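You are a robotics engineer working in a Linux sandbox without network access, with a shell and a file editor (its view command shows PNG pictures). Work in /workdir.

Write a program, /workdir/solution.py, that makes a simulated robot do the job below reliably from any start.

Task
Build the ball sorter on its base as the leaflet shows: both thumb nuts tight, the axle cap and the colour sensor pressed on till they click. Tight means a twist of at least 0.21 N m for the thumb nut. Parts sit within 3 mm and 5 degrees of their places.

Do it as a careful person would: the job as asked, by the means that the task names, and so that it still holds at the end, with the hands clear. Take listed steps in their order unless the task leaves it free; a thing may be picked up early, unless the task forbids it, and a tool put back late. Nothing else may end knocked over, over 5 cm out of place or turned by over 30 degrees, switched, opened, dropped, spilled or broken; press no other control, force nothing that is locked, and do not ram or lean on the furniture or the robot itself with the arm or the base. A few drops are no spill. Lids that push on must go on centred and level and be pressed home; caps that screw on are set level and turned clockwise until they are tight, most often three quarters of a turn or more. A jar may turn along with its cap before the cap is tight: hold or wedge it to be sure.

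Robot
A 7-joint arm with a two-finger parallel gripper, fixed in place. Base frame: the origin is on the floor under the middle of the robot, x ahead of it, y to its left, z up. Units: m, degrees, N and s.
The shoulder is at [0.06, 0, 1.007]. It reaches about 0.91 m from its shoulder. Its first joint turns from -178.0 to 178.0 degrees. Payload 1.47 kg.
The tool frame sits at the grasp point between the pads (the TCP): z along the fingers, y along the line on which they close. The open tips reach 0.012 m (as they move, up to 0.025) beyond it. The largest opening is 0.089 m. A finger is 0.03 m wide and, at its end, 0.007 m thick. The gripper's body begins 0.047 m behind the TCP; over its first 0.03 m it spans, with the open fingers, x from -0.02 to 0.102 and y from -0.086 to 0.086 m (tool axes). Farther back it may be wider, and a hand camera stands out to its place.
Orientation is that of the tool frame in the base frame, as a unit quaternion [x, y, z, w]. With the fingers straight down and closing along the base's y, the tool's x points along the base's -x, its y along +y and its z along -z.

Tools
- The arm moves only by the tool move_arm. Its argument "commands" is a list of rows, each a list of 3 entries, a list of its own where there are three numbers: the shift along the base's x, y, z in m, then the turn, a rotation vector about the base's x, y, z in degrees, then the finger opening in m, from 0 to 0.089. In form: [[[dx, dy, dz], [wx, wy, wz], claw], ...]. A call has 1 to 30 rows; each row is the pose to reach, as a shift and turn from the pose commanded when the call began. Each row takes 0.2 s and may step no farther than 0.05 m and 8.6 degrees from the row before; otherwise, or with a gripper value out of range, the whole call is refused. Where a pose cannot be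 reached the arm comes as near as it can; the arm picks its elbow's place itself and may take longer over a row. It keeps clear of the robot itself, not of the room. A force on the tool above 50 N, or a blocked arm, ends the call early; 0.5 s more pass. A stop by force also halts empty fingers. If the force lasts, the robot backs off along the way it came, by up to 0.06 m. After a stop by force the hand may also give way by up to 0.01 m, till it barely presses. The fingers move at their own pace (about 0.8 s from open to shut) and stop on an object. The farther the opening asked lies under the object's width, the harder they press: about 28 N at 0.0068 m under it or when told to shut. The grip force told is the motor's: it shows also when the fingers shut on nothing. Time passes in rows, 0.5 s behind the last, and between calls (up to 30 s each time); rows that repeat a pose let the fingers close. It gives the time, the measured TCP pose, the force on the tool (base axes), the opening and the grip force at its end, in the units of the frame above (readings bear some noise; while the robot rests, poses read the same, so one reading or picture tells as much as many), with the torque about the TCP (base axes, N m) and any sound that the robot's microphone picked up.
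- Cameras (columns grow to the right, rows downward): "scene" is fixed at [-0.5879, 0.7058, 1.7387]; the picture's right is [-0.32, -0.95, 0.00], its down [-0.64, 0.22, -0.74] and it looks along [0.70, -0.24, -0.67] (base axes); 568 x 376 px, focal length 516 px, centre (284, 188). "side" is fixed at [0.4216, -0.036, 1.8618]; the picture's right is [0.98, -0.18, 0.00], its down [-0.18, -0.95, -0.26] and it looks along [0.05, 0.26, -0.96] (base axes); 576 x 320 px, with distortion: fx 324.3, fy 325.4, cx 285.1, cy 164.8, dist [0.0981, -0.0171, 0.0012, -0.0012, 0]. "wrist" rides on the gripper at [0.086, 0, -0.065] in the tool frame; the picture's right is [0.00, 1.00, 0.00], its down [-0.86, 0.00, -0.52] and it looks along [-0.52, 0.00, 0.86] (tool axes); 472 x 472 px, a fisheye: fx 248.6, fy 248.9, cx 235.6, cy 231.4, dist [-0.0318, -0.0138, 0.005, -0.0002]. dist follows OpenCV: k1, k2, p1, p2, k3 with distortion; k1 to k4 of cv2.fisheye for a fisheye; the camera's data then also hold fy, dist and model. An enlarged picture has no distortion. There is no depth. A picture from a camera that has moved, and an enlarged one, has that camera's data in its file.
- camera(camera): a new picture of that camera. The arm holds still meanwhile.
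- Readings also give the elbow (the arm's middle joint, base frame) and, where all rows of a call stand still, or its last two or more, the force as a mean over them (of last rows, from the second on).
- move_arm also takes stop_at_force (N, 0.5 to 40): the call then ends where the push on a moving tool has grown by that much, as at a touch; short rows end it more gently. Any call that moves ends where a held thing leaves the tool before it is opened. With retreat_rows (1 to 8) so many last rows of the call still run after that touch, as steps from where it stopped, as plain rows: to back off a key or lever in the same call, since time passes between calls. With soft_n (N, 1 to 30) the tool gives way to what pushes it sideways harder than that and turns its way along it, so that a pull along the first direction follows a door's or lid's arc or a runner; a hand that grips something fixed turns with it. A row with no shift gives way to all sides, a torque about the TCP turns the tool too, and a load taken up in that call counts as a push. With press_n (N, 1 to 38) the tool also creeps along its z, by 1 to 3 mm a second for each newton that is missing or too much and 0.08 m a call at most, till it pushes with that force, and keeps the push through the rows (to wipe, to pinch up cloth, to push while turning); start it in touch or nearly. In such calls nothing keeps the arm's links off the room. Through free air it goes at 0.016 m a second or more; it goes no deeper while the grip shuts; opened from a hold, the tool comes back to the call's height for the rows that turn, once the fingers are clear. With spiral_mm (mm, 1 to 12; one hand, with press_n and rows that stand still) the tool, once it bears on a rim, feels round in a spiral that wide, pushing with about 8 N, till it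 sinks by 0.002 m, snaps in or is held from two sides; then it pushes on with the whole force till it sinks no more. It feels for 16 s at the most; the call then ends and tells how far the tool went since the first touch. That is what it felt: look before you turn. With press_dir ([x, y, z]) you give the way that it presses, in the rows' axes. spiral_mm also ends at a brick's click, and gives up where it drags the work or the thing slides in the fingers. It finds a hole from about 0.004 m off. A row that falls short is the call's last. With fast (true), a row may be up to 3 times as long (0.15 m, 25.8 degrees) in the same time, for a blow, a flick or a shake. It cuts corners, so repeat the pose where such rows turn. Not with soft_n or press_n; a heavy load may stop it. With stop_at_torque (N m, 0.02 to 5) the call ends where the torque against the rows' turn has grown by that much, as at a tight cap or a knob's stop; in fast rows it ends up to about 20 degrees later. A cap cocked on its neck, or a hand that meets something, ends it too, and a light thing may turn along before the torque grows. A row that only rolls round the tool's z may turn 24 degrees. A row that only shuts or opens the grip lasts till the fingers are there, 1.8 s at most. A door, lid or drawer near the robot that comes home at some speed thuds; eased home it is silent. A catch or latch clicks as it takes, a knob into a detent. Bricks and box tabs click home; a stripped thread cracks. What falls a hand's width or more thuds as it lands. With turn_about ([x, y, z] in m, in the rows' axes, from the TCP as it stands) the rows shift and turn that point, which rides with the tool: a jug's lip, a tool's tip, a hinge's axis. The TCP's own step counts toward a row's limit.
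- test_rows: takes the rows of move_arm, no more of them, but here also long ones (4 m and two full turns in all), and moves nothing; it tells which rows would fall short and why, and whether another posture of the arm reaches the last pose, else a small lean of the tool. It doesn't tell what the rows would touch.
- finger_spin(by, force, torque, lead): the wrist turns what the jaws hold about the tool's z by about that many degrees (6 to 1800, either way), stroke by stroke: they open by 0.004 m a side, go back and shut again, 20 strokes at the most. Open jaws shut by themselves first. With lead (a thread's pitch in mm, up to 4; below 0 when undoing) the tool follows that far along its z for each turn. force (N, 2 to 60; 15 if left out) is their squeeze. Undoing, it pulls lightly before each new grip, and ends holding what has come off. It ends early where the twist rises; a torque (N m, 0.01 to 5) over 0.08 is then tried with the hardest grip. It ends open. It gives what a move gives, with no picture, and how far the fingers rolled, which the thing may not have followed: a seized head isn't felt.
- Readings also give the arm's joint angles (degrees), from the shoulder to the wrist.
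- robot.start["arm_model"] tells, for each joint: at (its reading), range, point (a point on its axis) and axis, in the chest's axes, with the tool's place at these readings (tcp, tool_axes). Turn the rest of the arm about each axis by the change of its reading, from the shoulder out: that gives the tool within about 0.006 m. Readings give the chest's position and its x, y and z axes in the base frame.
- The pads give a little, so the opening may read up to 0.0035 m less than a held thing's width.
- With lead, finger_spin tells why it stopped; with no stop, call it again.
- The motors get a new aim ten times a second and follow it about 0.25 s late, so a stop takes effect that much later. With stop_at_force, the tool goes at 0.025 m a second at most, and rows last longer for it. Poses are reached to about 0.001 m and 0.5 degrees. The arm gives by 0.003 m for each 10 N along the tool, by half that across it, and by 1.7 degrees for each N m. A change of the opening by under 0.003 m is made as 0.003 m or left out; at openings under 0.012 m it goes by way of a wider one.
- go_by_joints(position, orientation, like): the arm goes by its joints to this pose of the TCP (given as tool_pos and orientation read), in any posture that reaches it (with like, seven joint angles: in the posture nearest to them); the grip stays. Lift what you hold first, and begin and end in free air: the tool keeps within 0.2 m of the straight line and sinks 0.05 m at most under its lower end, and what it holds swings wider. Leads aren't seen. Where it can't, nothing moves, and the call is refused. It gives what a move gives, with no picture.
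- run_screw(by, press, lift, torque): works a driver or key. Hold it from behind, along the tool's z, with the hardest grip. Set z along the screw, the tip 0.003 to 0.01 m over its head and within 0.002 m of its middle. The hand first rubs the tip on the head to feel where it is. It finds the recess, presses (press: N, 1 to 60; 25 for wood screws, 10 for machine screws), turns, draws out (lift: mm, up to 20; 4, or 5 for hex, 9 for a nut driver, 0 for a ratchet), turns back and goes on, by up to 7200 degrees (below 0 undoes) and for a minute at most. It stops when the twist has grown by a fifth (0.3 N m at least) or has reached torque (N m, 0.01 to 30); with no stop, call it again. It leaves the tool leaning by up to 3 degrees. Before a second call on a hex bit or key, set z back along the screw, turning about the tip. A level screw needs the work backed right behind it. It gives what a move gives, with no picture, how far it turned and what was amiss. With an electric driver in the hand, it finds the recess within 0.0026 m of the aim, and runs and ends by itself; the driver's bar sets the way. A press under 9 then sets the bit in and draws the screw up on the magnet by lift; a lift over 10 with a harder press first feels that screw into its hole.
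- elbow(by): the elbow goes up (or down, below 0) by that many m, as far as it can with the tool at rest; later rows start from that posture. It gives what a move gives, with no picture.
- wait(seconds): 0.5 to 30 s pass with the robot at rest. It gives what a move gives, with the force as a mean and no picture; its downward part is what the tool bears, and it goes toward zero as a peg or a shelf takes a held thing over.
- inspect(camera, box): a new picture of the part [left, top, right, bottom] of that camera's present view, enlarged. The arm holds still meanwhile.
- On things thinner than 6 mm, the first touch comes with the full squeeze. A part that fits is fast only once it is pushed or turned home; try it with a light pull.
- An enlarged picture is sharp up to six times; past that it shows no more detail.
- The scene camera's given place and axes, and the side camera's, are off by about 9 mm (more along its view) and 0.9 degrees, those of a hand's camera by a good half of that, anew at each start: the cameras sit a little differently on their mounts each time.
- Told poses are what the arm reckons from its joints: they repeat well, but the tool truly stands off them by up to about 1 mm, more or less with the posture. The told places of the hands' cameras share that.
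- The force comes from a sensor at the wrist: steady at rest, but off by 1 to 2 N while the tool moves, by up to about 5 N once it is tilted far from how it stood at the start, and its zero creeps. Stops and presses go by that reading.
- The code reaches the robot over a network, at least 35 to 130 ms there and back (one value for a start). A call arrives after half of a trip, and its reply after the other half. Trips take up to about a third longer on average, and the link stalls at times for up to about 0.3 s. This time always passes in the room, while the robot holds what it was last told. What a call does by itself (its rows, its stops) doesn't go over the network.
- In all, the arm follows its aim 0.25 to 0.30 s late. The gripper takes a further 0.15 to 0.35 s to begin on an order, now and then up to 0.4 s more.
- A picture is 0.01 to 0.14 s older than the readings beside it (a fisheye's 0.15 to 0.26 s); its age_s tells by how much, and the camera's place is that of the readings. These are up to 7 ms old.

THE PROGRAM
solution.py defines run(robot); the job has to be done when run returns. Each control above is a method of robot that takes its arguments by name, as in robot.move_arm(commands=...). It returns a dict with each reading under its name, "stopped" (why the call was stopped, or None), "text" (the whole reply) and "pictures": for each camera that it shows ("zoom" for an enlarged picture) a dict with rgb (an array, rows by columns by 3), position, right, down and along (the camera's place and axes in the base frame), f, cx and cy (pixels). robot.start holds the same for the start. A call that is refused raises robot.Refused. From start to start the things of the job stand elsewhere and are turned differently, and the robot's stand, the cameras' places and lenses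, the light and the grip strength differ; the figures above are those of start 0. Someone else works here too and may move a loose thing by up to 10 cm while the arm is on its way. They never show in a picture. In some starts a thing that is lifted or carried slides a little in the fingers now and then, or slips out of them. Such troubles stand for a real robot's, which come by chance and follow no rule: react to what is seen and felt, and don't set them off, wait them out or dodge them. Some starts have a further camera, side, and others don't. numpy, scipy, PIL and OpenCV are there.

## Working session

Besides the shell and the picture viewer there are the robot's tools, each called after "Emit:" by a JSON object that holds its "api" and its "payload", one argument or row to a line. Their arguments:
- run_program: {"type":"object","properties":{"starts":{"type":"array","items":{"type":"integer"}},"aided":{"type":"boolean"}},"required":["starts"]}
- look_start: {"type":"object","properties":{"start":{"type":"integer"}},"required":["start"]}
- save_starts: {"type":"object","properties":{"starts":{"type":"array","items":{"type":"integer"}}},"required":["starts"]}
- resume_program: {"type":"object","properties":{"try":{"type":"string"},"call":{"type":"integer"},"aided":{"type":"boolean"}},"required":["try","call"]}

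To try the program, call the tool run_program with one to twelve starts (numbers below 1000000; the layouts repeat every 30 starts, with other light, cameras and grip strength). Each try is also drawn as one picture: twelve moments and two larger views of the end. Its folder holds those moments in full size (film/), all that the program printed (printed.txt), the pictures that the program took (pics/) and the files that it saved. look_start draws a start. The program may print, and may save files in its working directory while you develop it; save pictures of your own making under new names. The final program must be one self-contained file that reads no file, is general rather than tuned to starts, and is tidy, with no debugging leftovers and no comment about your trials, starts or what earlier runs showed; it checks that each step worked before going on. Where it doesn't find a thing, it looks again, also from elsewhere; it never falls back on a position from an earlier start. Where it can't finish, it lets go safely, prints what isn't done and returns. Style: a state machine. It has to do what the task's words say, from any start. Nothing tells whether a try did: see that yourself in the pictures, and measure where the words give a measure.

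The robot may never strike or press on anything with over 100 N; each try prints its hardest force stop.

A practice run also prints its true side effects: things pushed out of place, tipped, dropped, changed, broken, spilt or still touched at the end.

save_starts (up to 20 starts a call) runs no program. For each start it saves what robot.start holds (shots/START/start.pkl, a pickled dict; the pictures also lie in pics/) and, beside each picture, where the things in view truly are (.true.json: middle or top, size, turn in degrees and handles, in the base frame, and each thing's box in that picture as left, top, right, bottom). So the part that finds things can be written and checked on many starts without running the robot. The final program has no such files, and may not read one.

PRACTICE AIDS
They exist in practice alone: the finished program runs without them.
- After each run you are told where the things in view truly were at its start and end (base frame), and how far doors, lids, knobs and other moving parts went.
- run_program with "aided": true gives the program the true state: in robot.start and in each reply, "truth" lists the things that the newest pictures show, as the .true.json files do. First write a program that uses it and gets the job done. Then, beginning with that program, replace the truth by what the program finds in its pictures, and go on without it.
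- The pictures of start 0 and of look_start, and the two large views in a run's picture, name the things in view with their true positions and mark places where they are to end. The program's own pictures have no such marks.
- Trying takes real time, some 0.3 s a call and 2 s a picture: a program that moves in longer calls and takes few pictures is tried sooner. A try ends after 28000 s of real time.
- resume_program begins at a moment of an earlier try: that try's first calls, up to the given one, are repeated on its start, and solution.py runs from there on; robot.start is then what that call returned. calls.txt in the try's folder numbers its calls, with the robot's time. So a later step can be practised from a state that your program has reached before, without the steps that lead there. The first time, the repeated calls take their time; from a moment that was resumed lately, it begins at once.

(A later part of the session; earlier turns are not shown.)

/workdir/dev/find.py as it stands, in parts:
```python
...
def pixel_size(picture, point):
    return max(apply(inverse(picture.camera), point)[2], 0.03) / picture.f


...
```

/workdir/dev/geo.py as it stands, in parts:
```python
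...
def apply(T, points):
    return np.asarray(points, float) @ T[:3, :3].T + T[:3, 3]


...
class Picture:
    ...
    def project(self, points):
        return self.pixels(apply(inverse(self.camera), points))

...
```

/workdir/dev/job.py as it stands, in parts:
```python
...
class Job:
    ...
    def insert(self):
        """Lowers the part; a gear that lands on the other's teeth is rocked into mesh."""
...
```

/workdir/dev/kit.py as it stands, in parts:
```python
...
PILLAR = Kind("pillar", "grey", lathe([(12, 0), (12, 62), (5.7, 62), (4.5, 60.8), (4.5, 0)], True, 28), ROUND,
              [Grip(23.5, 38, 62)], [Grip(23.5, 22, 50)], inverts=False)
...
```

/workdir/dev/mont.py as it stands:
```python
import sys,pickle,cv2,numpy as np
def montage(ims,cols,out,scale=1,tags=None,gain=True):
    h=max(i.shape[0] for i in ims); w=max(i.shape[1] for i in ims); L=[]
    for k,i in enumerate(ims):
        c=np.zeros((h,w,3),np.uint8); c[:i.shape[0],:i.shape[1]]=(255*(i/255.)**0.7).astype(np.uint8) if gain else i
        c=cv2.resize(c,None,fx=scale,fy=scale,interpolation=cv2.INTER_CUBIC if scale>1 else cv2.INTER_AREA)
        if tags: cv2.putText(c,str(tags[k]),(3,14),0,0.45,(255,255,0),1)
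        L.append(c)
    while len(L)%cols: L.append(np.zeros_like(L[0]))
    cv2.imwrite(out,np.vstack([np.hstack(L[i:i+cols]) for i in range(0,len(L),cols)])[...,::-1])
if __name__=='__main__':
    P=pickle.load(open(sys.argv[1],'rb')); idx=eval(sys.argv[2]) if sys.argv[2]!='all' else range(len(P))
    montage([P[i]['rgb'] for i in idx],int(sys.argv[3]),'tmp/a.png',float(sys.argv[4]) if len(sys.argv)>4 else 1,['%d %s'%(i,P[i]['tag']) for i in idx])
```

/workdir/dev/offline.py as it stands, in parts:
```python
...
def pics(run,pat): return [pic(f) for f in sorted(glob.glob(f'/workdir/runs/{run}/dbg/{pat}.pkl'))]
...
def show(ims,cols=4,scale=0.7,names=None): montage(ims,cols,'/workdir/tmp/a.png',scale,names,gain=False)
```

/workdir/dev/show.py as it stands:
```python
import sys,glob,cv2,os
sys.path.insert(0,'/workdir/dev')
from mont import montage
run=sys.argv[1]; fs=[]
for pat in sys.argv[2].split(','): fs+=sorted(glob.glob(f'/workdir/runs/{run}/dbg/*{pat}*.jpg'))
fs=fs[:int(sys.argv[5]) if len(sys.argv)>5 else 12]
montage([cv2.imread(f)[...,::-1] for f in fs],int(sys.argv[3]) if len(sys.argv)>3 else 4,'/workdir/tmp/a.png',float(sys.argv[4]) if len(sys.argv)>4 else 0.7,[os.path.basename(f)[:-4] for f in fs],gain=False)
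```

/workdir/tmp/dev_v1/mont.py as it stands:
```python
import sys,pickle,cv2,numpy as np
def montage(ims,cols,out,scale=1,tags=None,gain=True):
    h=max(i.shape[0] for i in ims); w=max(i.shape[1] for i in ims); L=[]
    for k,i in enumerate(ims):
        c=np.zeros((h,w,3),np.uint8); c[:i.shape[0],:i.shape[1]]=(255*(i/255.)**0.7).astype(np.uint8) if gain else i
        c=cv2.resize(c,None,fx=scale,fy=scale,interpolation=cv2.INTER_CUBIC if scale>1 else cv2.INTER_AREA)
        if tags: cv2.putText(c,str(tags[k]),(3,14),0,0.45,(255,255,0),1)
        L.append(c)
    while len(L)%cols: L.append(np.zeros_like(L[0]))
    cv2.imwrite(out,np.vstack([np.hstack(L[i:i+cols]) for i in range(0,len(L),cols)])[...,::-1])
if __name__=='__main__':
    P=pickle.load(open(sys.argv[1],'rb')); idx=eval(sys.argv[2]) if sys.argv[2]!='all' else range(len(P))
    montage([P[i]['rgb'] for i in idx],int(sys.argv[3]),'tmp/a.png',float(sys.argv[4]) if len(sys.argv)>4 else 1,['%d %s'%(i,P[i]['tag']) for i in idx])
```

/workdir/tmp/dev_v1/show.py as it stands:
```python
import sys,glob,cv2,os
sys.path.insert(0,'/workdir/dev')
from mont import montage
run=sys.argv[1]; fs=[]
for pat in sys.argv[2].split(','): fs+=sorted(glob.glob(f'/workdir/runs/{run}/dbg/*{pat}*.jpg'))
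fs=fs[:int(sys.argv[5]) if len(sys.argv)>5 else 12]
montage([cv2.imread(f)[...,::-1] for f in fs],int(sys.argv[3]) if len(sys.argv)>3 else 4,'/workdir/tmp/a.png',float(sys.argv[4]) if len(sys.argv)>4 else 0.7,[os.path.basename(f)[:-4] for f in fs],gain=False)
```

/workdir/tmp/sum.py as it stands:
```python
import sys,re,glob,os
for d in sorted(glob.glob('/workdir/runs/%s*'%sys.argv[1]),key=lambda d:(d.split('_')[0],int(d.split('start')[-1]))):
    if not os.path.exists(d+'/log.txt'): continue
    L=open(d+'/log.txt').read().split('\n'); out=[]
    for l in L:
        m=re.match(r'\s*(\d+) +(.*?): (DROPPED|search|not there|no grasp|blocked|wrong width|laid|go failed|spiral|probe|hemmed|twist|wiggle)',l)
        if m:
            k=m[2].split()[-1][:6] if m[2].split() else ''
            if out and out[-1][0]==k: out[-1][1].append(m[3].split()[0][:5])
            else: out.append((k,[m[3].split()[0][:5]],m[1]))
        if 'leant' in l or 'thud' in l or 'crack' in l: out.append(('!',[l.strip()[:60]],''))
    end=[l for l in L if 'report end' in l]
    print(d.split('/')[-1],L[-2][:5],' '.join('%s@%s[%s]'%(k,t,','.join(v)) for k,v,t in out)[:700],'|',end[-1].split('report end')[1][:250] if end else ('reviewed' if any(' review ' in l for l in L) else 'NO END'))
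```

Emit:
{"api": "run_program", "payload": {
  "starts": [0,1,2,7,9,10,15,18,23,26,27,28],
  "aided": true
}}

```text
start 0: the program ran to its end; ended at 1564 s after 632 calls; force stops 0; side effects: none; picture: runs/033_start0/film.png
truly, at the start (base frame, m): motor middle [0.515, 0.475, 0.763], turned -130.0 degrees; small gear middle [0.058, 0.597, 0.75], turned -27.0 degrees; large gear middle [0.166, 0.562, 0.761], turned 113.0 degrees; chute middle [0.103, 0.47, 0.769], turned 80.0 degrees; catch cup middle [0.514, 0.121, 0.754], turned 80.0 degrees; chute middle [0.258, 0.241, 0.769], turned 152.0 degrees; catch cup middle [0.677, 0.007, 0.754], turned 71.0 degrees; chute middle [0.237, 0.682, 0.769], turned -4.0 degrees; catch cup middle [0.569, 0.047, 0.754], turned -134.0 degrees; pillar middle [0.193, 0.363, 0.771], turned 4.0 degrees; pillar middle [0.33, 0.62, 0.771], turned -131.0 degrees; deck plate middle [0.753, 0.136, 0.765], turned -39.0 degrees; pocket disc middle [0.28, 0.492, 0.754], turned -39.0 degrees; feed tube middle [0.63, -0.081, 0.763], turned -128.0 degrees; hopper middle [0.122, 0.648, 0.761], turned -68.0 degrees; sensor bracket middle [0.386, 0.518, 0.76], turned -41.0 degrees
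truly, at the end (base frame, m): motor middle [0.48, 0.38, 0.775], turned -135.0 degrees; small gear middle [0.48, 0.381, 0.791], turned -88.0 degrees; large gear middle [0.45, 0.35, 0.802], turned 84.0 degrees; chute middle [0.382, 0.356, 0.781], turned 175.0 degrees; catch cup middle [0.324, 0.362, 0.766], turned 75.0 degrees; chute middle [0.402, 0.302, 0.781], turned -135.0 degrees; catch cup middle [0.361, 0.262, 0.766], turned 118.0 degrees; chute middle [0.455, 0.283, 0.781], turned -85.0 degrees; catch cup middle [0.461, 0.225, 0.766], turned -55.0 degrees; pillar middle [0.38, 0.419, 0.783], turned -12.0 degrees; pillar middle [0.519, 0.281, 0.783], turned -161.0 degrees; deck plate middle [0.456, 0.358, 0.825], turned -45.0 degrees; pocket disc middle [0.45, 0.35, 0.837], turned -55.0 degrees; feed tube middle [0.459, 0.408, 0.845], turned -100.0 degrees; hopper middle [0.456, 0.392, 0.877], turned -108.0 degrees; sensor bracket middle [0.521, 0.364, 0.842], turned -170.0 degrees

start 1: the program ran to its end; ended at 1823 s after 731 calls; force stops 0; side effects: none; picture: runs/033_start1/film.png
truly, at the start (base frame, m): motor middle [0.635, 0.057, 0.763], turned 108.0 degrees; small gear middle [0.373, 0.368, 0.75], turned 2.0 degrees; large gear middle [0.432, 0.305, 0.761], turned -175.0 degrees; chute middle [0.375, 0.132, 0.769], turned -40.0 degrees; catch cup middle [0.288, -0.188, 0.754], turned 46.0 degrees; chute middle [0.622, 0.409, 0.769], turned 61.0 degrees; catch cup middle [0.442, -0.254, 0.754], turned -65.0 degrees; chute middle [0.728, 0.194, 0.769], turned -176.0 degrees; catch cup middle [0.328, -0.299, 0.754], turned 29.0 degrees; pillar middle [0.695, 0.361, 0.771], turned -160.0 degrees; pillar middle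 [0.46, 0.186, 0.771], turned -44.0 degrees; deck plate middle [0.603, -0.399, 0.765], turned -71.0 degrees; pocket disc middle [0.571, 0.158, 0.754], turned -90.0 degrees; feed tube middle [0.353, -0.454, 0.763], turned -152.0 degrees; hopper middle [0.581, 0.317, 0.761], turned 128.0 degrees; sensor bracket middle [0.313, -0.051, 0.76], turned -151.0 degrees
truly, at the end (base frame, m): motor middle [0.557, -0.068, 0.775], turned 90.0 degrees; small gear middle [0.558, -0.068, 0.791], turned -56.0 degrees; large gear middle [0.515, -0.069, 0.802], turned 129.0 degrees; chute middle [0.471, -0.018, 0.781], turned 130.0 degrees; catch cup middle [0.434, 0.026, 0.766], turned 63.0 degrees; chute middle [0.447, -0.07, 0.781], turned -180.0 degrees; catch cup middle [0.39, -0.07, 0.766], turned -50.0 degrees; chute middle [0.472, -0.121, 0.781], turned -130.0 degrees; catch cup middle [0.435, -0.166, 0.766], turned 110.0 degrees; pillar middle [0.516, -0.167, 0.783], turned 34.0 degrees; pillar middle [0.514, 0.029, 0.783], turned 79.0 degrees; deck plate middle [0.524, -0.068, 0.825], turned -90.0 degrees; pocket disc middle [0.515, -0.069, 0.837], turned -99.0 degrees; feed tube middle [0.562, -0.035, 0.845], turned -145.0 degrees; hopper middle [0.549, -0.044, 0.877], turned 89.0 degrees; sensor bracket middle [0.574, -0.11, 0.842], turned 145.0 degrees

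start 2: the program ran to its end; ended at 1488 s after 615 calls; force stops 0; side effects: none; picture: runs/033_start2/film.png
truly, at the start (base frame, m): motor middle [0.2, 0.594, 0.763], turned 92.0 degrees; small gear middle [0.379, 0.428, 0.75], turned -83.0 degrees; large gear middle [0.198, 0.38, 0.761], turned 24.0 degrees; chute middle [0.24, 0.45, 0.769], turned 158.0 degrees; catch cup middle [0.704, -0.086, 0.754], turned -25.0 degrees; chute middle [0.31, 0.638, 0.769], turned -16.0 degrees; catch cup middle [0.434, 0.139, 0.754], turned 177.0 degrees; chute middle [0.316, 0.368, 0.769], turned -43.0 degrees; catch cup middle [0.651, 0.113, 0.754], turned -180.0 degrees; pillar middle [0.312, 0.466, 0.771], turned 117.0 degrees; pillar middle [0.346, 0.72, 0.771], turned -10.0 degrees; deck plate middle [0.855, 0.162, 0.765], turned -39.0 degrees; pocket disc middle [0.44, 0.517, 0.754], turned 42.0 degrees; feed tube middle [0.728, -0.006, 0.763], turned 56.0 degrees; hopper middle [0.544, 0.658, 0.761], turned -116.0 degrees; sensor bracket middle [0.349, 0.558, 0.76], turned -133.0 degrees
truly, at the end (base frame, m): motor middle [0.586, 0.345, 0.775], turned 45.0 degrees; small gear middle [0.586, 0.345, 0.791], turned -102.0 degrees; large gear middle [0.555, 0.315, 0.802], turned -23.0 degrees; chute middle [0.488, 0.32, 0.781], turned 175.0 degrees; catch cup middle [0.431, 0.326, 0.766], turned -32.0 degrees; chute middle [0.507, 0.267, 0.781], turned -135.0 degrees; catch cup middle [0.467, 0.226, 0.766], turned -167.0 degrees; chute middle [0.561, 0.247, 0.781], turned -85.0 degrees; catch cup middle [0.566, 0.19, 0.766], turned -115.0 degrees; pillar middle [0.486, 0.384, 0.783], turned 102.0 degrees; pillar middle [0.625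, 0.246, 0.783], turned -55.0 degrees; deck plate middle [0.563, 0.321, 0.825], turned -45.0 degrees; pocket disc middle [0.555, 0.315, 0.837], turned 35.0 degrees; feed tube middle [0.566, 0.371, 0.845], turned -100.0 degrees; hopper middle [0.563, 0.355, 0.877], turned -156.0 degrees; sensor bracket middle [0.627, 0.327, 0.842], turned -170.0 degrees

start 7: the program ran to its end; ended at 1360 s after 554 calls; force stops 0; side effects: none; picture: runs/033_start7/film.png
truly, at the start (base frame, m): motor middle [0.082, 0.544, 0.763], turned 117.0 degrees; small gear middle [0.292, 0.606, 0.75], turned -60.0 degrees; large gear middle [0.343, 0.467, 0.761], turned -24.0 degrees; chute middle [0.189, 0.617, 0.769], turned -41.0 degrees; catch cup middle [0.627, 0.014, 0.754], turned 175.0 degrees; chute middle [0.224, 0.698, 0.769], turned -4.0 degrees; catch cup middle [0.646, 0.156, 0.754], turned -63.0 degrees; chute middle [0.279, 0.409, 0.769], turned 73.0 degrees; catch cup middle [0.762, -0.103, 0.754], turned 19.0 degrees; pillar middle [0.199, 0.39, 0.771], turned -171.0 degrees; pillar middle [0.221, 0.488, 0.771], turned 178.0 degrees; deck plate middle [0.906, 0.215, 0.764], turned 10.0 degrees; pocket disc middle [0.417, 0.566, 0.754], turned 64.0 degrees; feed tube middle [0.769, 0.05, 0.763], turned -37.0 degrees; hopper middle [0.457, 0.716, 0.761], turned 131.0 degrees; sensor bracket middle [0.515, 0.503, 0.76], turned 155.0 degrees
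truly, at the end (base frame, m): motor middle [0.55, 0.38, 0.775], turned 45.0 degrees; small gear middle [0.551, 0.38, 0.791], turned -87.0 degrees; large gear middle [0.52, 0.35, 0.802], turned -56.0 degrees; chute middle [0.453, 0.356, 0.781], turned 175.0 degrees; catch cup middle [0.396, 0.361, 0.766], turned -175.0 degrees; chute middle [0.472, 0.302, 0.781], turned -135.0 degrees; catch cup middle [0.432, 0.262, 0.766], turned -48.0 degrees; chute middle [0.525, 0.283, 0.781], turned -85.0 degrees; catch cup middle [0.531, 0.226, 0.766], turned 98.0 degrees; pillar middle [0.45, 0.42, 0.783], turned 159.0 degrees; pillar middle [0.589, 0.281, 0.783], turned 134.0 degrees; deck plate middle [0.527, 0.356, 0.825], turned -45.0 degrees; pocket disc middle [0.52, 0.35, 0.837], turned 35.0 degrees; feed tube middle [0.53, 0.406, 0.845], turned -100.0 degrees; hopper middle [0.527, 0.39, 0.877], turned 92.0 degrees; sensor bracket middle [0.591, 0.361, 0.842], turned -170.0 degrees

start 9: the program ran to its end; ended at 1416 s after 575 calls; force stops 0; side effects: none; picture: runs/033_start9/film.png
truly, at the start (base frame, m): motor middle [0.323, 0.443, 0.763], turned 140.0 degrees; small gear middle [0.142, 0.664, 0.75], turned -16.0 degrees; large gear middle [0.336, 0.308, 0.761], turned 70.0 degrees; chute middle [0.103, 0.597, 0.769], turned -37.0 degrees; catch cup middle [0.67, -0.02, 0.754], turned -28.0 degrees; chute middle [0.48, 0.572, 0.769], turned -85.0 degrees; catch cup middle [0.612, 0.039, 0.754], turned 149.0 degrees; chute middle [0.414, 0.528, 0.769], turned 1.0 degrees; catch cup middle [0.707, 0.277, 0.754], turned 80.0 degrees; pillar middle [0.244, 0.42, 0.771], turned 55.0 degrees; pillar middle [0.214, 0.612, 0.771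], turned 21.0 degrees; deck plate middle [0.894, 0.03, 0.751], turned -178.0 degrees; pocket disc middle [0.364, 0.652, 0.754], turned 155.0 degrees; feed tube middle [0.63, 0.184, 0.763], turned -12.0 degrees; hopper middle [0.22, 0.49, 0.761], turned 119.0 degrees; sensor bracket middle [0.569, 0.566, 0.76], turned 130.0 degrees
truly, at the end (base frame, m): motor middle [0.585, 0.416, 0.775], turned 45.0 degrees; small gear middle [0.585, 0.416, 0.791], turned -57.0 degrees; large gear middle [0.555, 0.385, 0.802], turned 59.0 degrees; chute middle [0.487, 0.392, 0.781], turned 175.0 degrees; catch cup middle [0.43, 0.396, 0.766], turned -9.0 degrees; chute middle [0.507, 0.338, 0.781], turned -135.0 degrees; catch cup middle [0.466, 0.297, 0.766], turned 179.0 degrees; chute middle [0.56, 0.318, 0.781], turned -85.0 degrees; catch cup middle [0.566, 0.262, 0.766], turned 136.0 degrees; pillar middle [0.485, 0.455, 0.783], turned 40.0 degrees; pillar middle [0.624, 0.316, 0.783], turned -24.0 degrees; deck plate middle [0.561, 0.392, 0.825], turned -45.0 degrees; pocket disc middle [0.555, 0.385, 0.837], turned 125.0 degrees; feed tube middle [0.564, 0.442, 0.845], turned -101.0 degrees; hopper middle [0.561, 0.425, 0.877], turned 79.0 degrees; sensor bracket middle [0.626, 0.398, 0.842], turned -170.0 degrees

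start 10: the program ran to its end; ended at 1365 s after 551 calls; force stops 0; side effects: none; picture: runs/033_start10/film.png
truly, at the start (base frame, m): motor middle [0.135, 0.534, 0.763], turned 38.0 degrees; small gear middle [0.052, 0.587, 0.75], turned 93.0 degrees; large gear middle [0.101, 0.64, 0.761], turned -144.0 degrees; chute middle [0.501, 0.534, 0.769], turned -60.0 degrees; catch cup middle [0.475, 0.172, 0.754], turned 101.0 degrees; chute middle [0.248, 0.554, 0.769], turned 71.0 degrees; catch cup middle [0.347, 0.243, 0.754], turned -62.0 degrees; chute middle [0.283, 0.504, 0.769], turned 33.0 degrees; catch cup middle [0.743, 0.161, 0.754], turned 83.0 degrees; pillar middle [0.112, 0.75, 0.771], turned -134.0 degrees; pillar middle [0.314, 0.795, 0.771], turned 46.0 degrees; deck plate middle [0.625, 0.283, 0.764], turned -136.0 degrees; pocket disc middle [0.364, 0.654, 0.754], turned -90.0 degrees; feed tube middle [0.647, -0.006, 0.763], turned 163.0 degrees; hopper middle [0.259, 0.748, 0.761], turned 70.0 degrees; sensor bracket middle [0.592, 0.47, 0.76], turned 119.0 degrees
truly, at the end (base frame, m): motor middle [0.479, 0.451, 0.775], turned 45.0 degrees; small gear middle [0.479, 0.451, 0.791], turned 48.0 degrees; large gear middle [0.449, 0.421, 0.802], turned 174.0 degrees; chute middle [0.381, 0.427, 0.781], turned 175.0 degrees; catch cup middle [0.325, 0.432, 0.766], turned 96.0 degrees; chute middle [0.401, 0.373, 0.781], turned -135.0 degrees; catch cup middle [0.36, 0.333, 0.766], turned -62.0 degrees; chute middle [0.455, 0.353, 0.781], turned -85.0 degrees; catch cup middle [0.46, 0.296, 0.766], turned 148.0 degrees; pillar middle [0.38, 0.49, 0.783], turned -163.0 degrees; pillar middle [0.518,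 0.352, 0.783], turned -44.0 degrees; deck plate middle [0.457, 0.428, 0.825], turned -45.0 degrees; pocket disc middle [0.449, 0.421, 0.837], turned -145.0 degrees; feed tube middle [0.459, 0.478, 0.845], turned -100.0 degrees; hopper middle [0.457, 0.462, 0.877], turned 45.0 degrees; sensor bracket middle [0.521, 0.434, 0.842], turned -170.0 degrees

start 15: the program ran to its end; ended at 1403 s after 577 calls; force stops 0; side effects: none; picture: runs/033_start15/film.png
truly, at the start (base frame, m): motor middle [0.357, 0.202, 0.763], turned -23.0 degrees; small gear middle [0.422, 0.415, 0.75], turned 88.0 degrees; large gear middle [0.249, 0.632, 0.761], turned -104.0 degrees; chute middle [0.375, 0.337, 0.769], turned 14.0 degrees; catch cup middle [0.727, -0.14, 0.754], turned -128.0 degrees; chute middle [0.192, 0.411, 0.769], turned -28.0 degrees; catch cup middle [0.497, 0.089, 0.754], turned 37.0 degrees; chute middle [0.402, 0.497, 0.769], turned 96.0 degrees; catch cup middle [0.656, -0.043, 0.754], turned 140.0 degrees; pillar middle [0.277, 0.37, 0.771], turned -30.0 degrees; pillar middle [0.477, 0.45, 0.771], turned 81.0 degrees; deck plate middle [0.858, 0.143, 0.765], turned -43.0 degrees; pocket disc middle [0.581, 0.573, 0.754], turned -142.0 degrees; feed tube middle [0.558, 0.013, 0.763], turned 144.0 degrees; hopper middle [0.386, 0.616, 0.761], turned 26.0 degrees; sensor bracket middle [0.756, 0.26, 0.76], turned -157.0 degrees
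truly, at the end (base frame, m): motor middle [0.621, 0.309, 0.775], turned -45.0 degrees; small gear middle [0.621, 0.309, 0.791], turned 62.0 degrees; large gear middle [0.591, 0.279, 0.802], turned -145.0 degrees; chute middle [0.523, 0.285, 0.781], turned 175.0 degrees; catch cup middle [0.467, 0.291, 0.766], turned -103.0 degrees; chute middle [0.543, 0.232, 0.781], turned -135.0 degrees; catch cup middle [0.502, 0.191, 0.766], turned 51.0 degrees; chute middle [0.596, 0.212, 0.781], turned -85.0 degrees; catch cup middle [0.601, 0.154, 0.766], turned 51.0 degrees; pillar middle [0.522, 0.349, 0.783], turned -60.0 degrees; pillar middle [0.66, 0.209, 0.783], turned 51.0 degrees; deck plate middle [0.598, 0.286, 0.825], turned -45.0 degrees; pocket disc middle [0.591, 0.279, 0.837], turned -145.0 degrees; feed tube middle [0.601, 0.336, 0.845], turned -100.0 degrees; hopper middle [0.598, 0.32, 0.877], turned 1.0 degrees; sensor bracket middle [0.663, 0.291, 0.842], turned -170.0 degrees

start 18: the program ran to its end; ended at 1316 s after 537 calls; force stops 0; side effects: none; picture: runs/033_start18/film.png
truly, at the start (base frame, m): motor middle [0.311, 0.121, 0.763], turned 126.0 degrees; small gear middle [0.299, -0.099, 0.75], turned -91.0 degrees; large gear middle [0.392, 0.126, 0.761], turned -85.0 degrees; chute middle [0.675, 0.058, 0.769], turned -155.0 degrees; catch cup middle [0.381, -0.41, 0.754], turned -47.0 degrees; chute middle [0.394, 0.293, 0.769], turned -138.0 degrees; catch cup middle [0.48, -0.605, 0.754], turned 7.0 degrees; chute middle [0.578, 0.056, 0.769], turned 124.0 degrees; catch cup middle [0.299, -0.182, 0.754], turned -92.0 degrees; pillar middle [0.314, 0.308, 0.771], turned -48.0 degrees; pillar middle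 [0.427, 0.065, 0.771], turned 59.0 degrees; deck plate middle [0.554, -0.421, 0.765], turned -96.0 degrees; pocket disc middle [0.505, 0.179, 0.754], turned 162.0 degrees; feed tube middle [0.373, -0.318, 0.763], turned 134.0 degrees; hopper middle [0.51, 0.319, 0.761], turned 85.0 degrees; sensor bracket middle [0.661, -0.037, 0.76], turned 152.0 degrees
truly, at the end (base frame, m): motor middle [0.557, -0.12, 0.775], turned 90.0 degrees; small gear middle [0.558, -0.121, 0.791], turned -72.0 degrees; large gear middle [0.515, -0.12, 0.802], turned -109.0 degrees; chute middle [0.471, -0.069, 0.781], turned 130.0 degrees; catch cup middle [0.434, -0.025, 0.766], turned -37.0 degrees; chute middle [0.447, -0.12, 0.781], turned -180.0 degrees; catch cup middle [0.39, -0.121, 0.766], turned 67.0 degrees; chute middle [0.471, -0.172, 0.781], turned -130.0 degrees; catch cup middle [0.434, -0.216, 0.766], turned -176.0 degrees; pillar middle [0.515, -0.219, 0.783], turned -123.0 degrees; pillar middle [0.515, -0.022, 0.783], turned 45.0 degrees; deck plate middle [0.525, -0.121, 0.825], turned -90.0 degrees; pocket disc middle [0.515, -0.12, 0.837], turned 170.0 degrees; feed tube middle [0.563, -0.087, 0.845], turned -145.0 degrees; hopper middle [0.549, -0.097, 0.877], turned 45.0 degrees; sensor bracket middle [0.575, -0.162, 0.842], turned 145.0 degrees

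start 23: the program ran to its end; ended at 1425 s after 563 calls; force stops 0; side effects: none; picture: runs/033_start23/film.png
truly, at the start (base frame, m): motor middle [0.21, 0.395, 0.763], turned -131.0 degrees; small gear middle [0.146, 0.529, 0.75], turned 55.0 degrees; large gear middle [0.215, 0.593, 0.761], turned -125.0 degrees; chute middle [0.267, 0.506, 0.769], turned 17.0 degrees; catch cup middle [0.75, -0.112, 0.754], turned -156.0 degrees; chute middle [0.352, 0.701, 0.769], turned 107.0 degrees; catch cup middle [0.423, 0.154, 0.754], turned -8.0 degrees; chute middle [0.682, 0.406, 0.769], turned -156.0 degrees; catch cup middle [0.572, 0.046, 0.754], turned 38.0 degrees; pillar middle [0.318, 0.378, 0.771], turned -40.0 degrees; pillar middle [0.33, 0.241, 0.771], turned -165.0 degrees; deck plate middle [0.847, 0.14, 0.765], turned 155.0 degrees; pocket disc middle [0.389, 0.473, 0.754], turned 42.0 degrees; feed tube middle [0.774, -0.016, 0.763], turned -81.0 degrees; hopper middle [0.469, 0.554, 0.761], turned 76.0 degrees; sensor bracket middle [0.563, 0.634, 0.76], turned -10.0 degrees
truly, at the end (base frame, m): motor middle [0.585, 0.345, 0.775], turned -135.0 degrees; small gear middle [0.585, 0.346, 0.791], turned 17.0 degrees; large gear middle [0.555, 0.314, 0.802], turned -170.0 degrees; chute middle [0.488, 0.32, 0.781], turned 175.0 degrees; catch cup middle [0.431, 0.325, 0.766], turned -131.0 degrees; chute middle [0.507, 0.267, 0.781], turned -135.0 degrees; catch cup middle [0.467, 0.226, 0.766], turned -9.0 degrees; chute middle [0.561, 0.248, 0.781], turned -85.0 degrees; catch cup middle [0.566, 0.191, 0.766], turned 118.0 degrees; pillar middle [0.624, 0.245, 0.783], turned -72.0 degrees; pillar middle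 [0.486, 0.384, 0.783], turned -164.0 degrees; deck plate middle [0.561, 0.322, 0.825], turned -45.0 degrees; pocket disc middle [0.556, 0.314, 0.837], turned 35.0 degrees; feed tube middle [0.564, 0.372, 0.845], turned -100.0 degrees; hopper middle [0.561, 0.355, 0.877], turned 50.0 degrees; sensor bracket middle [0.626, 0.327, 0.842], turned -170.0 degrees

start 26: the program ran to its end; ended at 1307 s after 540 calls; force stops 0; side effects: none; picture: runs/033_start26/film.png
truly, at the start (base frame, m): motor middle [0.298, -0.028, 0.763], turned -153.0 degrees; small gear middle [0.377, 0.037, 0.75], turned -30.0 degrees; large gear middle [0.39, 0.199, 0.761], turned 19.0 degrees; chute middle [0.309, -0.142, 0.769], turned -74.0 degrees; catch cup middle [0.372, -0.348, 0.754], turned 15.0 degrees; chute middle [0.443, 0.326, 0.769], turned -75.0 degrees; catch cup middle [0.297, -0.364, 0.754], turned 26.0 degrees; chute middle [0.41, 0.115, 0.769], turned -130.0 degrees; catch cup middle [0.425, -0.448, 0.754], turned 2.0 degrees; pillar middle [0.715, 0.19, 0.771], turned -131.0 degrees; pillar middle [0.455, 0.237, 0.771], turned 112.0 degrees; deck plate middle [0.608, -0.575, 0.762], turned 37.0 degrees; pocket disc middle [0.565, 0.043, 0.754], turned -110.0 degrees; feed tube middle [0.324, -0.51, 0.763], turned -74.0 degrees; hopper middle [0.579, 0.174, 0.761], turned 131.0 degrees; sensor bracket middle [0.682, 0.101, 0.76], turned 1.0 degrees
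truly, at the end (base frame, m): motor middle [0.558, -0.17, 0.775], turned 180.0 degrees; small gear middle [0.558, -0.17, 0.791], turned -56.0 degrees; large gear middle [0.515, -0.17, 0.802], turned -36.0 degrees; chute middle [0.471, -0.119, 0.781], turned 130.0 degrees; catch cup middle [0.434, -0.074, 0.766], turned 25.0 degrees; chute middle [0.448, -0.17, 0.781], turned 180.0 degrees; catch cup middle [0.391, -0.17, 0.766], turned 71.0 degrees; chute middle [0.472, -0.222, 0.781], turned -130.0 degrees; catch cup middle [0.434, -0.266, 0.766], turned -83.0 degrees; pillar middle [0.514, -0.268, 0.783], turned -176.0 degrees; pillar middle [0.515, -0.072, 0.783], turned 66.0 degrees; deck plate middle [0.524, -0.171, 0.825], turned -90.0 degrees; pocket disc middle [0.515, -0.17, 0.837], turned -100.0 degrees; feed tube middle [0.562, -0.138, 0.845], turned -145.0 degrees; hopper middle [0.548, -0.147, 0.877], turned 105.0 degrees; sensor bracket middle [0.574, -0.212, 0.842], turned 145.0 degrees

start 27: the program ran to its end; ended at 1588 s after 612 calls; force stops 0; side effects: none; picture: runs/033_start27/film.png
truly, at the start (base frame, m): motor middle [0.32, 0.185, 0.763], turned 121.0 degrees; small gear middle [0.374, 0.273, 0.75], turned -103.0 degrees; large gear middle [0.306, -0.068, 0.761], turned -10.0 degrees; chute middle [0.396, 0.059, 0.769], turned -110.0 degrees; catch cup middle [0.372, -0.6, 0.754], turned 133.0 degrees; chute middle [0.449, 0.164, 0.769], turned 169.0 degrees; catch cup middle [0.382, -0.397, 0.754], turned 165.0 degrees; chute middle [0.655, -0.067, 0.769], turned 29.0 degrees; catch cup middle [0.308, -0.37, 0.754], turned -65.0 degrees; pillar middle [0.317, 0.109, 0.771], turned -19.0 degrees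; pillar middle [0.585, 0.156, 0.771], turned -102.0 degrees; deck plate middle [0.588, -0.479, 0.765], turned -76.0 degrees; pocket disc middle [0.497, 0.054, 0.754], turned -80.0 degrees; feed tube middle [0.457, -0.658, 0.763], turned 84.0 degrees; hopper middle [0.54, 0.287, 0.761], turned -2.0 degrees; sensor bracket middle [0.72, 0.027, 0.76], turned -96.0 degrees
truly, at the end (base frame, m): motor middle [0.557, -0.17, 0.775], turned 90.0 degrees; small gear middle [0.557, -0.169, 0.791], turned -164.0 degrees; large gear middle [0.515, -0.17, 0.802], turned -19.0 degrees; chute middle [0.471, -0.118, 0.781], turned 130.0 degrees; catch cup middle [0.435, -0.074, 0.766], turned 160.0 degrees; chute middle [0.448, -0.17, 0.781], turned -180.0 degrees; catch cup middle [0.39, -0.17, 0.766], turned -165.0 degrees; chute middle [0.471, -0.221, 0.781], turned -130.0 degrees; catch cup middle [0.434, -0.265, 0.766], turned -135.0 degrees; pillar middle [0.515, -0.072, 0.783], turned -63.0 degrees; pillar middle [0.515, -0.268, 0.783], turned -146.0 degrees; deck plate middle [0.525, -0.169, 0.825], turned -90.0 degrees; pocket disc middle [0.515, -0.17, 0.837], turned -100.0 degrees; feed tube middle [0.563, -0.136, 0.845], turned -145.0 degrees; hopper middle [0.549, -0.146, 0.877], turned -41.0 degrees; sensor bracket middle [0.575, -0.211, 0.842], turned 145.0 degrees

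start 28: the program ran to its end; ended at 1347 s after 543 calls; force stops 0; side effects: none; picture: runs/033_start28/film.png
truly, at the start (base frame, m): motor middle [0.37, 0.403, 0.763], turned 32.0 degrees; small gear middle [0.217, 0.589, 0.75], turned -36.0 degrees; large gear middle [0.234, 0.448, 0.761], turned -152.0 degrees; chute middle [0.33, 0.478, 0.769], turned -121.0 degrees; catch cup middle [0.664, 0.001, 0.754], turned 133.0 degrees; chute middle [0.305, 0.72, 0.769], turned 110.0 degrees; catch cup middle [0.656, -0.131, 0.754], turned 5.0 degrees; chute middle [0.305, 0.562, 0.769], turned 10.0 degrees; catch cup middle [0.587, 0.028, 0.754], turned 151.0 degrees; pillar middle [0.184, 0.337, 0.771], turned 52.0 degrees; pillar middle [0.227, 0.251, 0.771], turned -133.0 degrees; deck plate middle [0.899, 0.119, 0.764], turned 34.0 degrees; pocket disc middle [0.456, 0.522, 0.754], turned -32.0 degrees; feed tube middle [0.801, -0.05, 0.763], turned 108.0 degrees; hopper middle [0.382, 0.613, 0.761], turned -135.0 degrees; sensor bracket middle [0.658, 0.308, 0.76], turned -172.0 degrees
truly, at the end (base frame, m): motor middle [0.55, 0.31, 0.775], turned 45.0 degrees; small gear middle [0.55, 0.31, 0.791], turned -71.0 degrees; large gear middle [0.52, 0.279, 0.802], turned 165.0 degrees; chute middle [0.453, 0.285, 0.781], turned 175.0 degrees; catch cup middle [0.395, 0.29, 0.766], turned 144.0 degrees; chute middle [0.472, 0.232, 0.781], turned -135.0 degrees; catch cup middle [0.432, 0.191, 0.766], turned 50.0 degrees; chute middle [0.526, 0.212, 0.781], turned -85.0 degrees; catch cup middle [0.53, 0.155, 0.766], turned -129.0 degrees; pillar middle [0.589, 0.21, 0.783], turned -8.0 degrees; pillar middle [0.45, 0.348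, 0.783], turned -150.0 degrees; deck plate middle [0.527, 0.286, 0.825], turned -45.0 degrees; pocket disc middle [0.52, 0.279, 0.837], turned -55.0 degrees; feed tube middle [0.53, 0.336, 0.845], turned -100.0 degrees; hopper middle [0.527, 0.32, 0.877], turned -159.0 degrees; sensor bracket middle [0.592, 0.291, 0.842], turned -170.0 degrees
```

```bash
cd /workdir; python3 tmp/sum.py 033; cat runs/033*/printed.txt | head
```

```text
033_start0  1560 chute@285[probe,probe,probe,probe,probe,probe,probe,probe,spira] cup@440[probe,DROPP,searc,probe] plate@699[wiggl] nut@732[DROPP,searc,laid] tube@1478[probe,probe,probe] |  red cup [-0.7, -1.1, 0.0] t0 y-10; sensor bracket [-0.2, -1.2, 0.0] t0 y0
033_start1  1819 motor@158[probe] chute@274[laid,DROPP,searc,laid,laid] pillar@699[DROPP,searc,laid,DROPP,searc,laid] plate@1080[wiggl,spira] nut@1131[probe,probe,probe] sensor@1700[probe] |  pillar [0.2, 0.3, 0.0] t180 y-12; pillar [0.2, 0.1, 0.0] t180 y33
033_start2  1484 motor@158[probe] plate@585[wiggl] cap@1122[searc,no,no,no,no,no] |  feed tube [1.3, 0.6, -0.0] t0 y0
033_start7  1356 motor@150[not] chute@388[probe,probe,probe,probe] plate@633[wiggl,wiggl,wiggl,wiggl] nut@899[probe] cap@1146[probe] |  sensor bracket [0.5, 1.5, -0.0] t0 y0; feed tube [1.6, 0.3, -0.0] t0 y0; hopper [1.3, 0.1, 0.0] t0 y12
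033_start9  1412 @22[go] motor@142[not] cup@479[DROPP,searc] plate@686[spira] cap@1174[probe] sensor@1239[laid] |  blue cup [1.0, 1.3, 0.0] t0 y41; hopper [1.7, -0.7, 0.0] t1 y-1
033_start10  1361 gear@187[not] chute@343[laid,probe,probe] cup@500[probe] plate@661[wiggl] |  green cup [-1.2, -0.3, -0.0] t0 y-17
033_start15  1399 motor@164[probe] gear@194[not] chute@400[probe,probe,probe,probe] cup@525[probe,probe,probe,probe,probe,probe,probe,probe,probe,probe] plate@701[wiggl] |  
033_start18  1312 cup@467[probe,probe,probe,probe] plate@608[wiggl,wiggl,wiggl] |  
033_start23  1422 motor@161[probe] plate@602[wiggl] bracke@1182[laid] sensor@1261[laid] |  small gear [-1.2, 1.1, -0.0] t0 y-28; blue chute [-1.1, 0.4, 0.0] t0 y0; blue cup [0.6, 1.1, -0.0] t0 y23; deck plate [-1.2, -0.4, -0.5] t0 y0; feed tube [0.2, -1.3, -0.0] t0 y0; hopper [1.0, -1.2, 0.0] t0 y-30
033_start26  1303 motor@158[probe] chute@356[probe] plate@578[laid] bracke@1148[probe] |  green chute [-1.2, -0.2, 0.0] t0 y0; green cup [-0.2, 1.4, -0.0] t0 y-19; feed tube [1.2, 0.8, -0.0] t0 y0; hopper [1.3, 0.1, -0.0] t0 y-20
033_start27  1584 motor@153[DROPP,searc,probe] plate@689[hemme,DROPP,searc,wiggl] sensor@1394[laid,probe] |  
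033_start28  1343 chute@366[probe,probe,probe,probe,probe] plate@614[wiggl] bracke@1177[probe] |  
```

```bash
cd /workdir && grep "axle cap" runs/033_start2/log.txt | cut -c1-170; head -5 runs/033_start9/log.txt | cut -c1-250; grep "pillar" runs/033_start1/log.txt | cut -c1-150 | grep -v "pre \|grasp\|unwind"; ls runs/033_start1/dbg | grep "pillar.*jpg" | tr '\n' ' '
```

```text
 1055 axle cap: at [0.693 0.21  0.749] tilt 0  [('axle cap', 0.54)] 
 1055 axle cap: grasp axle cap fit w 20 cost 1.9 lean 0 roll -33
 1060 axle cap: pre (0.4 -0.8 0.0 | 0.0 0.0 0.0) sup 0.48 J [18.9, 49.7, -0.9, 71.0, 0.7, 59.5, 32.9]
 1069 axle cap: held (-1.8 0.2 1.1 | 0.0 -1.2 0.0) sup 0.49 0.78 
 1075 axle cap: insert entry 9.5 (3.1 -0.2 -2.7 | 0.4 0.8 0.2) F [-0.4, 1.2, 0.0] stopped in row 18: t base (0.3 -0.1 0.1 | 0.0 0.0 -0.0) 0.78
 1088 axle cap: press 15 (1.3 0.1 8.0 | -0.1 0.4 0.1)
 1091 axle cap: press 25 (1.4 0.1 8.0 | -0.0 0.6 0.2)
 1093 axle cap: press 36 (2.3 0.2 8.1 | -0.1 0.9 0.1)
 1096 axle cap: verify (2.8 -0.2 0.0 | 0.0 0.0 0.0) sup 0.22 
 1122 axle cap: search [(array([0.619, 0.347, 0.831]), 2, True, 0.64)]
 1154 axle cap: at [0.62  0.347 0.83 ] tilt 1 free [('axle cap', 0.66)] 
 1154 axle cap: no grasp
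 1178 axle cap: at [0.62  0.347 0.829] tilt 2 free [('axle cap', 0.7)] 
 1178 axle cap: no grasp
 1203 axle cap: at [0.62  0.347 0.83 ] tilt 2 free [('axle cap', 0.68)] 
 1203 axle cap: no grasp
 1227 axle cap: at [0.619 0.347 0.83 ] tilt 3 free [('axle cap', 0.63)] 
 1227 axle cap: no grasp
 1251 axle cap: at [0.62  0.347 0.83 ] tilt 1 free [('axle cap', 0.69)] 
 1251 axle cap: no grasp
 1276 axle cap: at [0.62  0.347 0.83 ] tilt 2 free [('axle cap', 0.52)] 
 1276 axle cap: grasp axle cap fit w 20 cost 12.8 lean 39 roll -45
 1290 axle cap: pre (-1.1 -0.7 -0.0 | -0.0 -0.0 0.0) sup 0.56 J [80.8, 35.6, -49.4, 112.3, -1.7, 12.7, 44.6]
 1300 axle cap: held (-1.2 0.1 2.2 | -0.0 -2.4 -0.1) sup 0.53 0.88 
 1306 axle cap: insert entry 9.5 (-0.4 -0.2 1.6 | -0.3 0.1 -0.1) F [2.1, 1.8, -0.1] stopped in row 18: t base (1.0 -0.8 -0.5 | 0.0 0.0 -0.1) 0.79
 1309 axle cap: verify (0.1 0.1 0.0 | 0.0 0.0 -0.0) sup 0.79 
 1484 : review axle cap 36 0.48 0.36
   22    ! out of reach, approached as far as the arm can: row 9 (row 9: the arm is stretched; short by 0.011 m and 5.0 degrees)
   22 : go failed None (-18.2 11.6 4.4 | 0.6 3.0 11.2) [45.4, 61.8, 17.7, 25.8, -23.9, 102.1, -34.5]
   45 : touch 0.7522 seen 0.7502
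   50 : cal [0.554  0.3859 0.7521] [-1.  -2.7  1.4] [0.67, 0.74, 0.68, 0.62, 0.75]
   92 : survey 20 21 min 0.45
  686 pillar: at [0.461 0.186 0.771] tilt 0  [('pillar', 0.6)] TRUE d [-1.0, -0.2, 0.3] tilt 0
  699 pillar: DROPPED at [-0.256 -0.053  0.038] stopped in row 2: the held thing left the tool; the commanded pose is now the measured one
  728 pillar: search [(array([0.437, 0.23 , 0.752]), 90, False, 0.38), (array([0.697, 0.36 , 0.771]), 0, False, 0.59)]
  755 pillar: at [0.437 0.23  0.752] tilt 90  [('pillar', 0.54)] TRUE d [-1.0, 0.2, 0.3] tilt 90
  781 pillar: laid pillar tilt 0 lean 60 (0.0 0.3 0.2 | -0.1 0.0 -0.0) 
  808 pillar: at [0.425 0.249 0.771] tilt 0  [('pillar', 0.63)] 
  827 pillar: held (-1.2 -0.4 0.0 | -0.0 -0.2 0.0) sup 0.83 0.83 TRUE d [-0.3, 0.2, 0.6] tilt 180
  838 pillar: insert entry 85.0 (0.7 -0.0 -0.4 | -0.2 -0.2 -0.3) F [-1.2, -0.7, -0.1] stopped in row 7: th base (0.2 0.7 -0.5 | 0.0 0.0 0.0) 0.67
  841 pillar: verify (0.2 0.4 0.0 | 0.0 0.0 0.0) sup 0.60 TRUE d [-0.7, 0.3, 0.4] tilt 180
  871 pillar: at [0.696 0.361 0.771] tilt 0  [('pillar', 0.55)] TRUE d [-1.0, 0.4, 0.3] tilt 0
  895 pillar: DROPPED at [-0.116  0.15   0.008] stopped in row 11: the held thing left the tool; the commanded pose is now the measured one
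  904 pillar: search [(array([0.617, 0.057, 0.752]), 90, False, 0.51)]
  930 pillar: at [0.616 0.056 0.752] tilt 90  [('pillar', 0.61)] TRUE d [-0.9, 0.6, 0.3] tilt 90
  961 pillar: laid pillar tilt 0 lean 60 (-0.3 0.3 0.0 | -0.1 -0.2 -0.1) 
  995 pillar: at [0.406 0.21  0.771] tilt 0  [('pillar', 0.58)] TRUE d [-0.6, 0.4, 0.3] tilt 180
 1020 pillar: held (0.0 -0.4 -0.0 | -0.0 -0.0 0.0) sup 0.81 0.82 TRUE d [-1.0, 0.0, -0.2] tilt 180
 1031 pillar: insert entry 85.0 (0.2 0.4 0.6 | -0.0 -0.0 -0.1) F [-1.0, -0.8, -0.4] stopped in row 9: th base (-0.5 -0.1 0.5 | 0.0 0.0 0.1) 0.68
 1034 pillar: verify (0.3 0.4 0.0 | 0.0 0.0 0.0) sup 0.68 TRUE d [-1.1, -0.2, 0.1] tilt 180
 1819 : review pillar 6 0.31 0.31
 1819 : review pillar 12 0.32 0.37
 1819 : report end pillar [0.2, 0.3, 0.0] t180 y-12; pillar [0.2, 0.1, 0.0] t180 y33
074_pillar_locate.jpg 075_pillar_locate.jpg 076_pillar_pregrasp.jpg 077_pillar_search.jpg 078_pillar_search.jpg 079_pillar_hunt.jpg 080_pillar_hunt.jpg 081_pillar_hunt.jpg 082_pillar_locate.jpg 083_pillar_locate.jpg 084_pillar_locate.jpg 085_pillar_locate.jpg 086_pillar_pregrasp.jpg 087_pillar_locate.jpg 088_pillar_locate.jpg 089_pillar_locate.jpg 090_pillar_locate.jpg 091_pillar_pregrasp.jpg 092_pillar_held.jpg 093_pillar_hover.jpg 094_pillar_verify.jpg 095_pillar_locate.jpg 096_pillar_locate.jpg 097_pillar_locate.jpg 098_pillar_locate.jpg 099_pillar_pregrasp.jpg 100_pillar_search.jpg 101_pillar_search.jpg 102_pillar_locate.jpg 103_pillar_locate.jpg 104_pillar_locate.jpg 105_pillar_locate.jpg 106_pillar_pregrasp.jpg 107_pillar_locate.jpg 108_pillar_locate.jpg 109_pillar_locate.jpg 110_pillar_locate.jpg 111_pillar_pregrasp.jpg 112_pillar_held.jpg 113_pillar_hover.jpg 114_pillar_verify.jpg 
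```

```bash
cd /workdir && cat > tmp/f4.py <<'E'
import sys; sys.path.insert(0,'/workdir/dev')
from offline import *
ims=[];names=[]
for run,pat in (('033_start1','075*'),('033_start1','076*'),('033_start1','096*'),('033_start1','099*'),('033_start1','083*'),('033_start1','084*'),('033_start1','088*'),('033_start1','091*'),('033_start1','108*'),('033_start1','111*'),('033_start1','085*'),('033_start1','104*')):
    p=pics(run,pat)[0]
    T=min(p.info['poses'],key=lambda T:np.linalg.norm(p.project(apply(T,PILLAR.middle))-p.size/2))
    c=apply(T,(0,0,0.055 if T[2,2]>0.9 else 0.031)); h=int((0.02 if T[2,2]>0.9 else 0.04)/pixel_size(p,c)); u,v=p.project(c).astype(int)
    im=np.pad((255*(p.rgb/255.)**0.8).astype(np.uint8),((h,h),(h,h),(0,0)))[v:v+2*h,u:u+2*h]
    ims.append(cv2.resize(im,(260,260),interpolation=cv2.INTER_CUBIC)); names.append(p.name)
show(ims,6,1,names)
E
python3 tmp/f4.py
```

```text
(no output)
```

View /workdir/tmp/a.png

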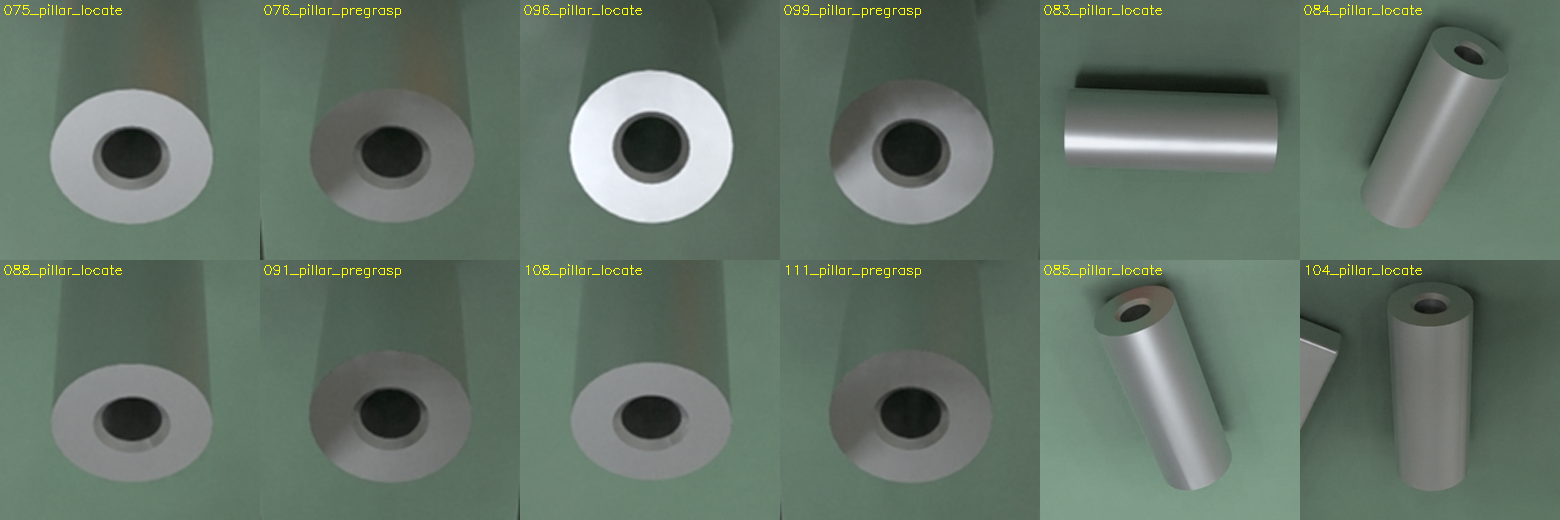

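```bash
cd /workdir && ls runs/033_start2/dbg | grep "axlecap.*jpg" | tr '\n' ' '; python3 dev/show.py 033_start2 '*axlecap_held,*axlecap_hover,*axlecap_verify,*axlecap_hunt,*axlecap_pregrasp' 5 0.6 10; grep -n "^ *[0-9]*" runs/033_start2/calls.txt | awk '$0 ~ / 10(6[5-9]|7[0-9])\.[0-9]* s/' | cut -c1-300
```

```text
091_axlecap_locate.jpg 092_axlecap_locate.jpg 093_axlecap_pregrasp.jpg 094_axlecap_held.jpg 095_axlecap_hover.jpg 096_axlecap_verify.jpg 097_axlecap_search.jpg 098_axlecap_search.jpg 099_axlecap_hunt.jpg 100_axlecap_hunt.jpg 101_axlecap_hunt.jpg 102_axlecap_locate.jpg 103_axlecap_locate.jpg 104_axlecap_locate.jpg 105_axlecap_locate.jpg 106_axlecap_locate.jpg 107_axlecap_locate.jpg 108_axlecap_locate.jpg 109_axlecap_locate.jpg 110_axlecap_locate.jpg 111_axlecap_locate.jpg 112_axlecap_locate.jpg 113_axlecap_locate.jpg 114_axlecap_locate.jpg 115_axlecap_locate.jpg 116_axlecap_locate.jpg 117_axlecap_locate.jpg 118_axlecap_locate.jpg 119_axlecap_locate.jpg 120_axlecap_locate.jpg 121_axlecap_locate.jpg 122_axlecap_locate.jpg 123_axlecap_locate.jpg 124_axlecap_locate.jpg 125_axlecap_locate.jpg 126_axlecap_pregrasp.jpg 127_axlecap_held.jpg 128_axlecap_hover.jpg 129_axlecap_verify.jpg 407:407 1066.4 s move_arm
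408:408 1068.6 s move_arm
409:409 1068.7 s inspect
410:410 1069.1 s inspect
411:411 1071.1 s move_arm
412:412 1075.3 s move_arm
413:413 1076.7 s move_arm
414:414 1078.1 s move_arm
415:415 1079.2 s move_arm
```

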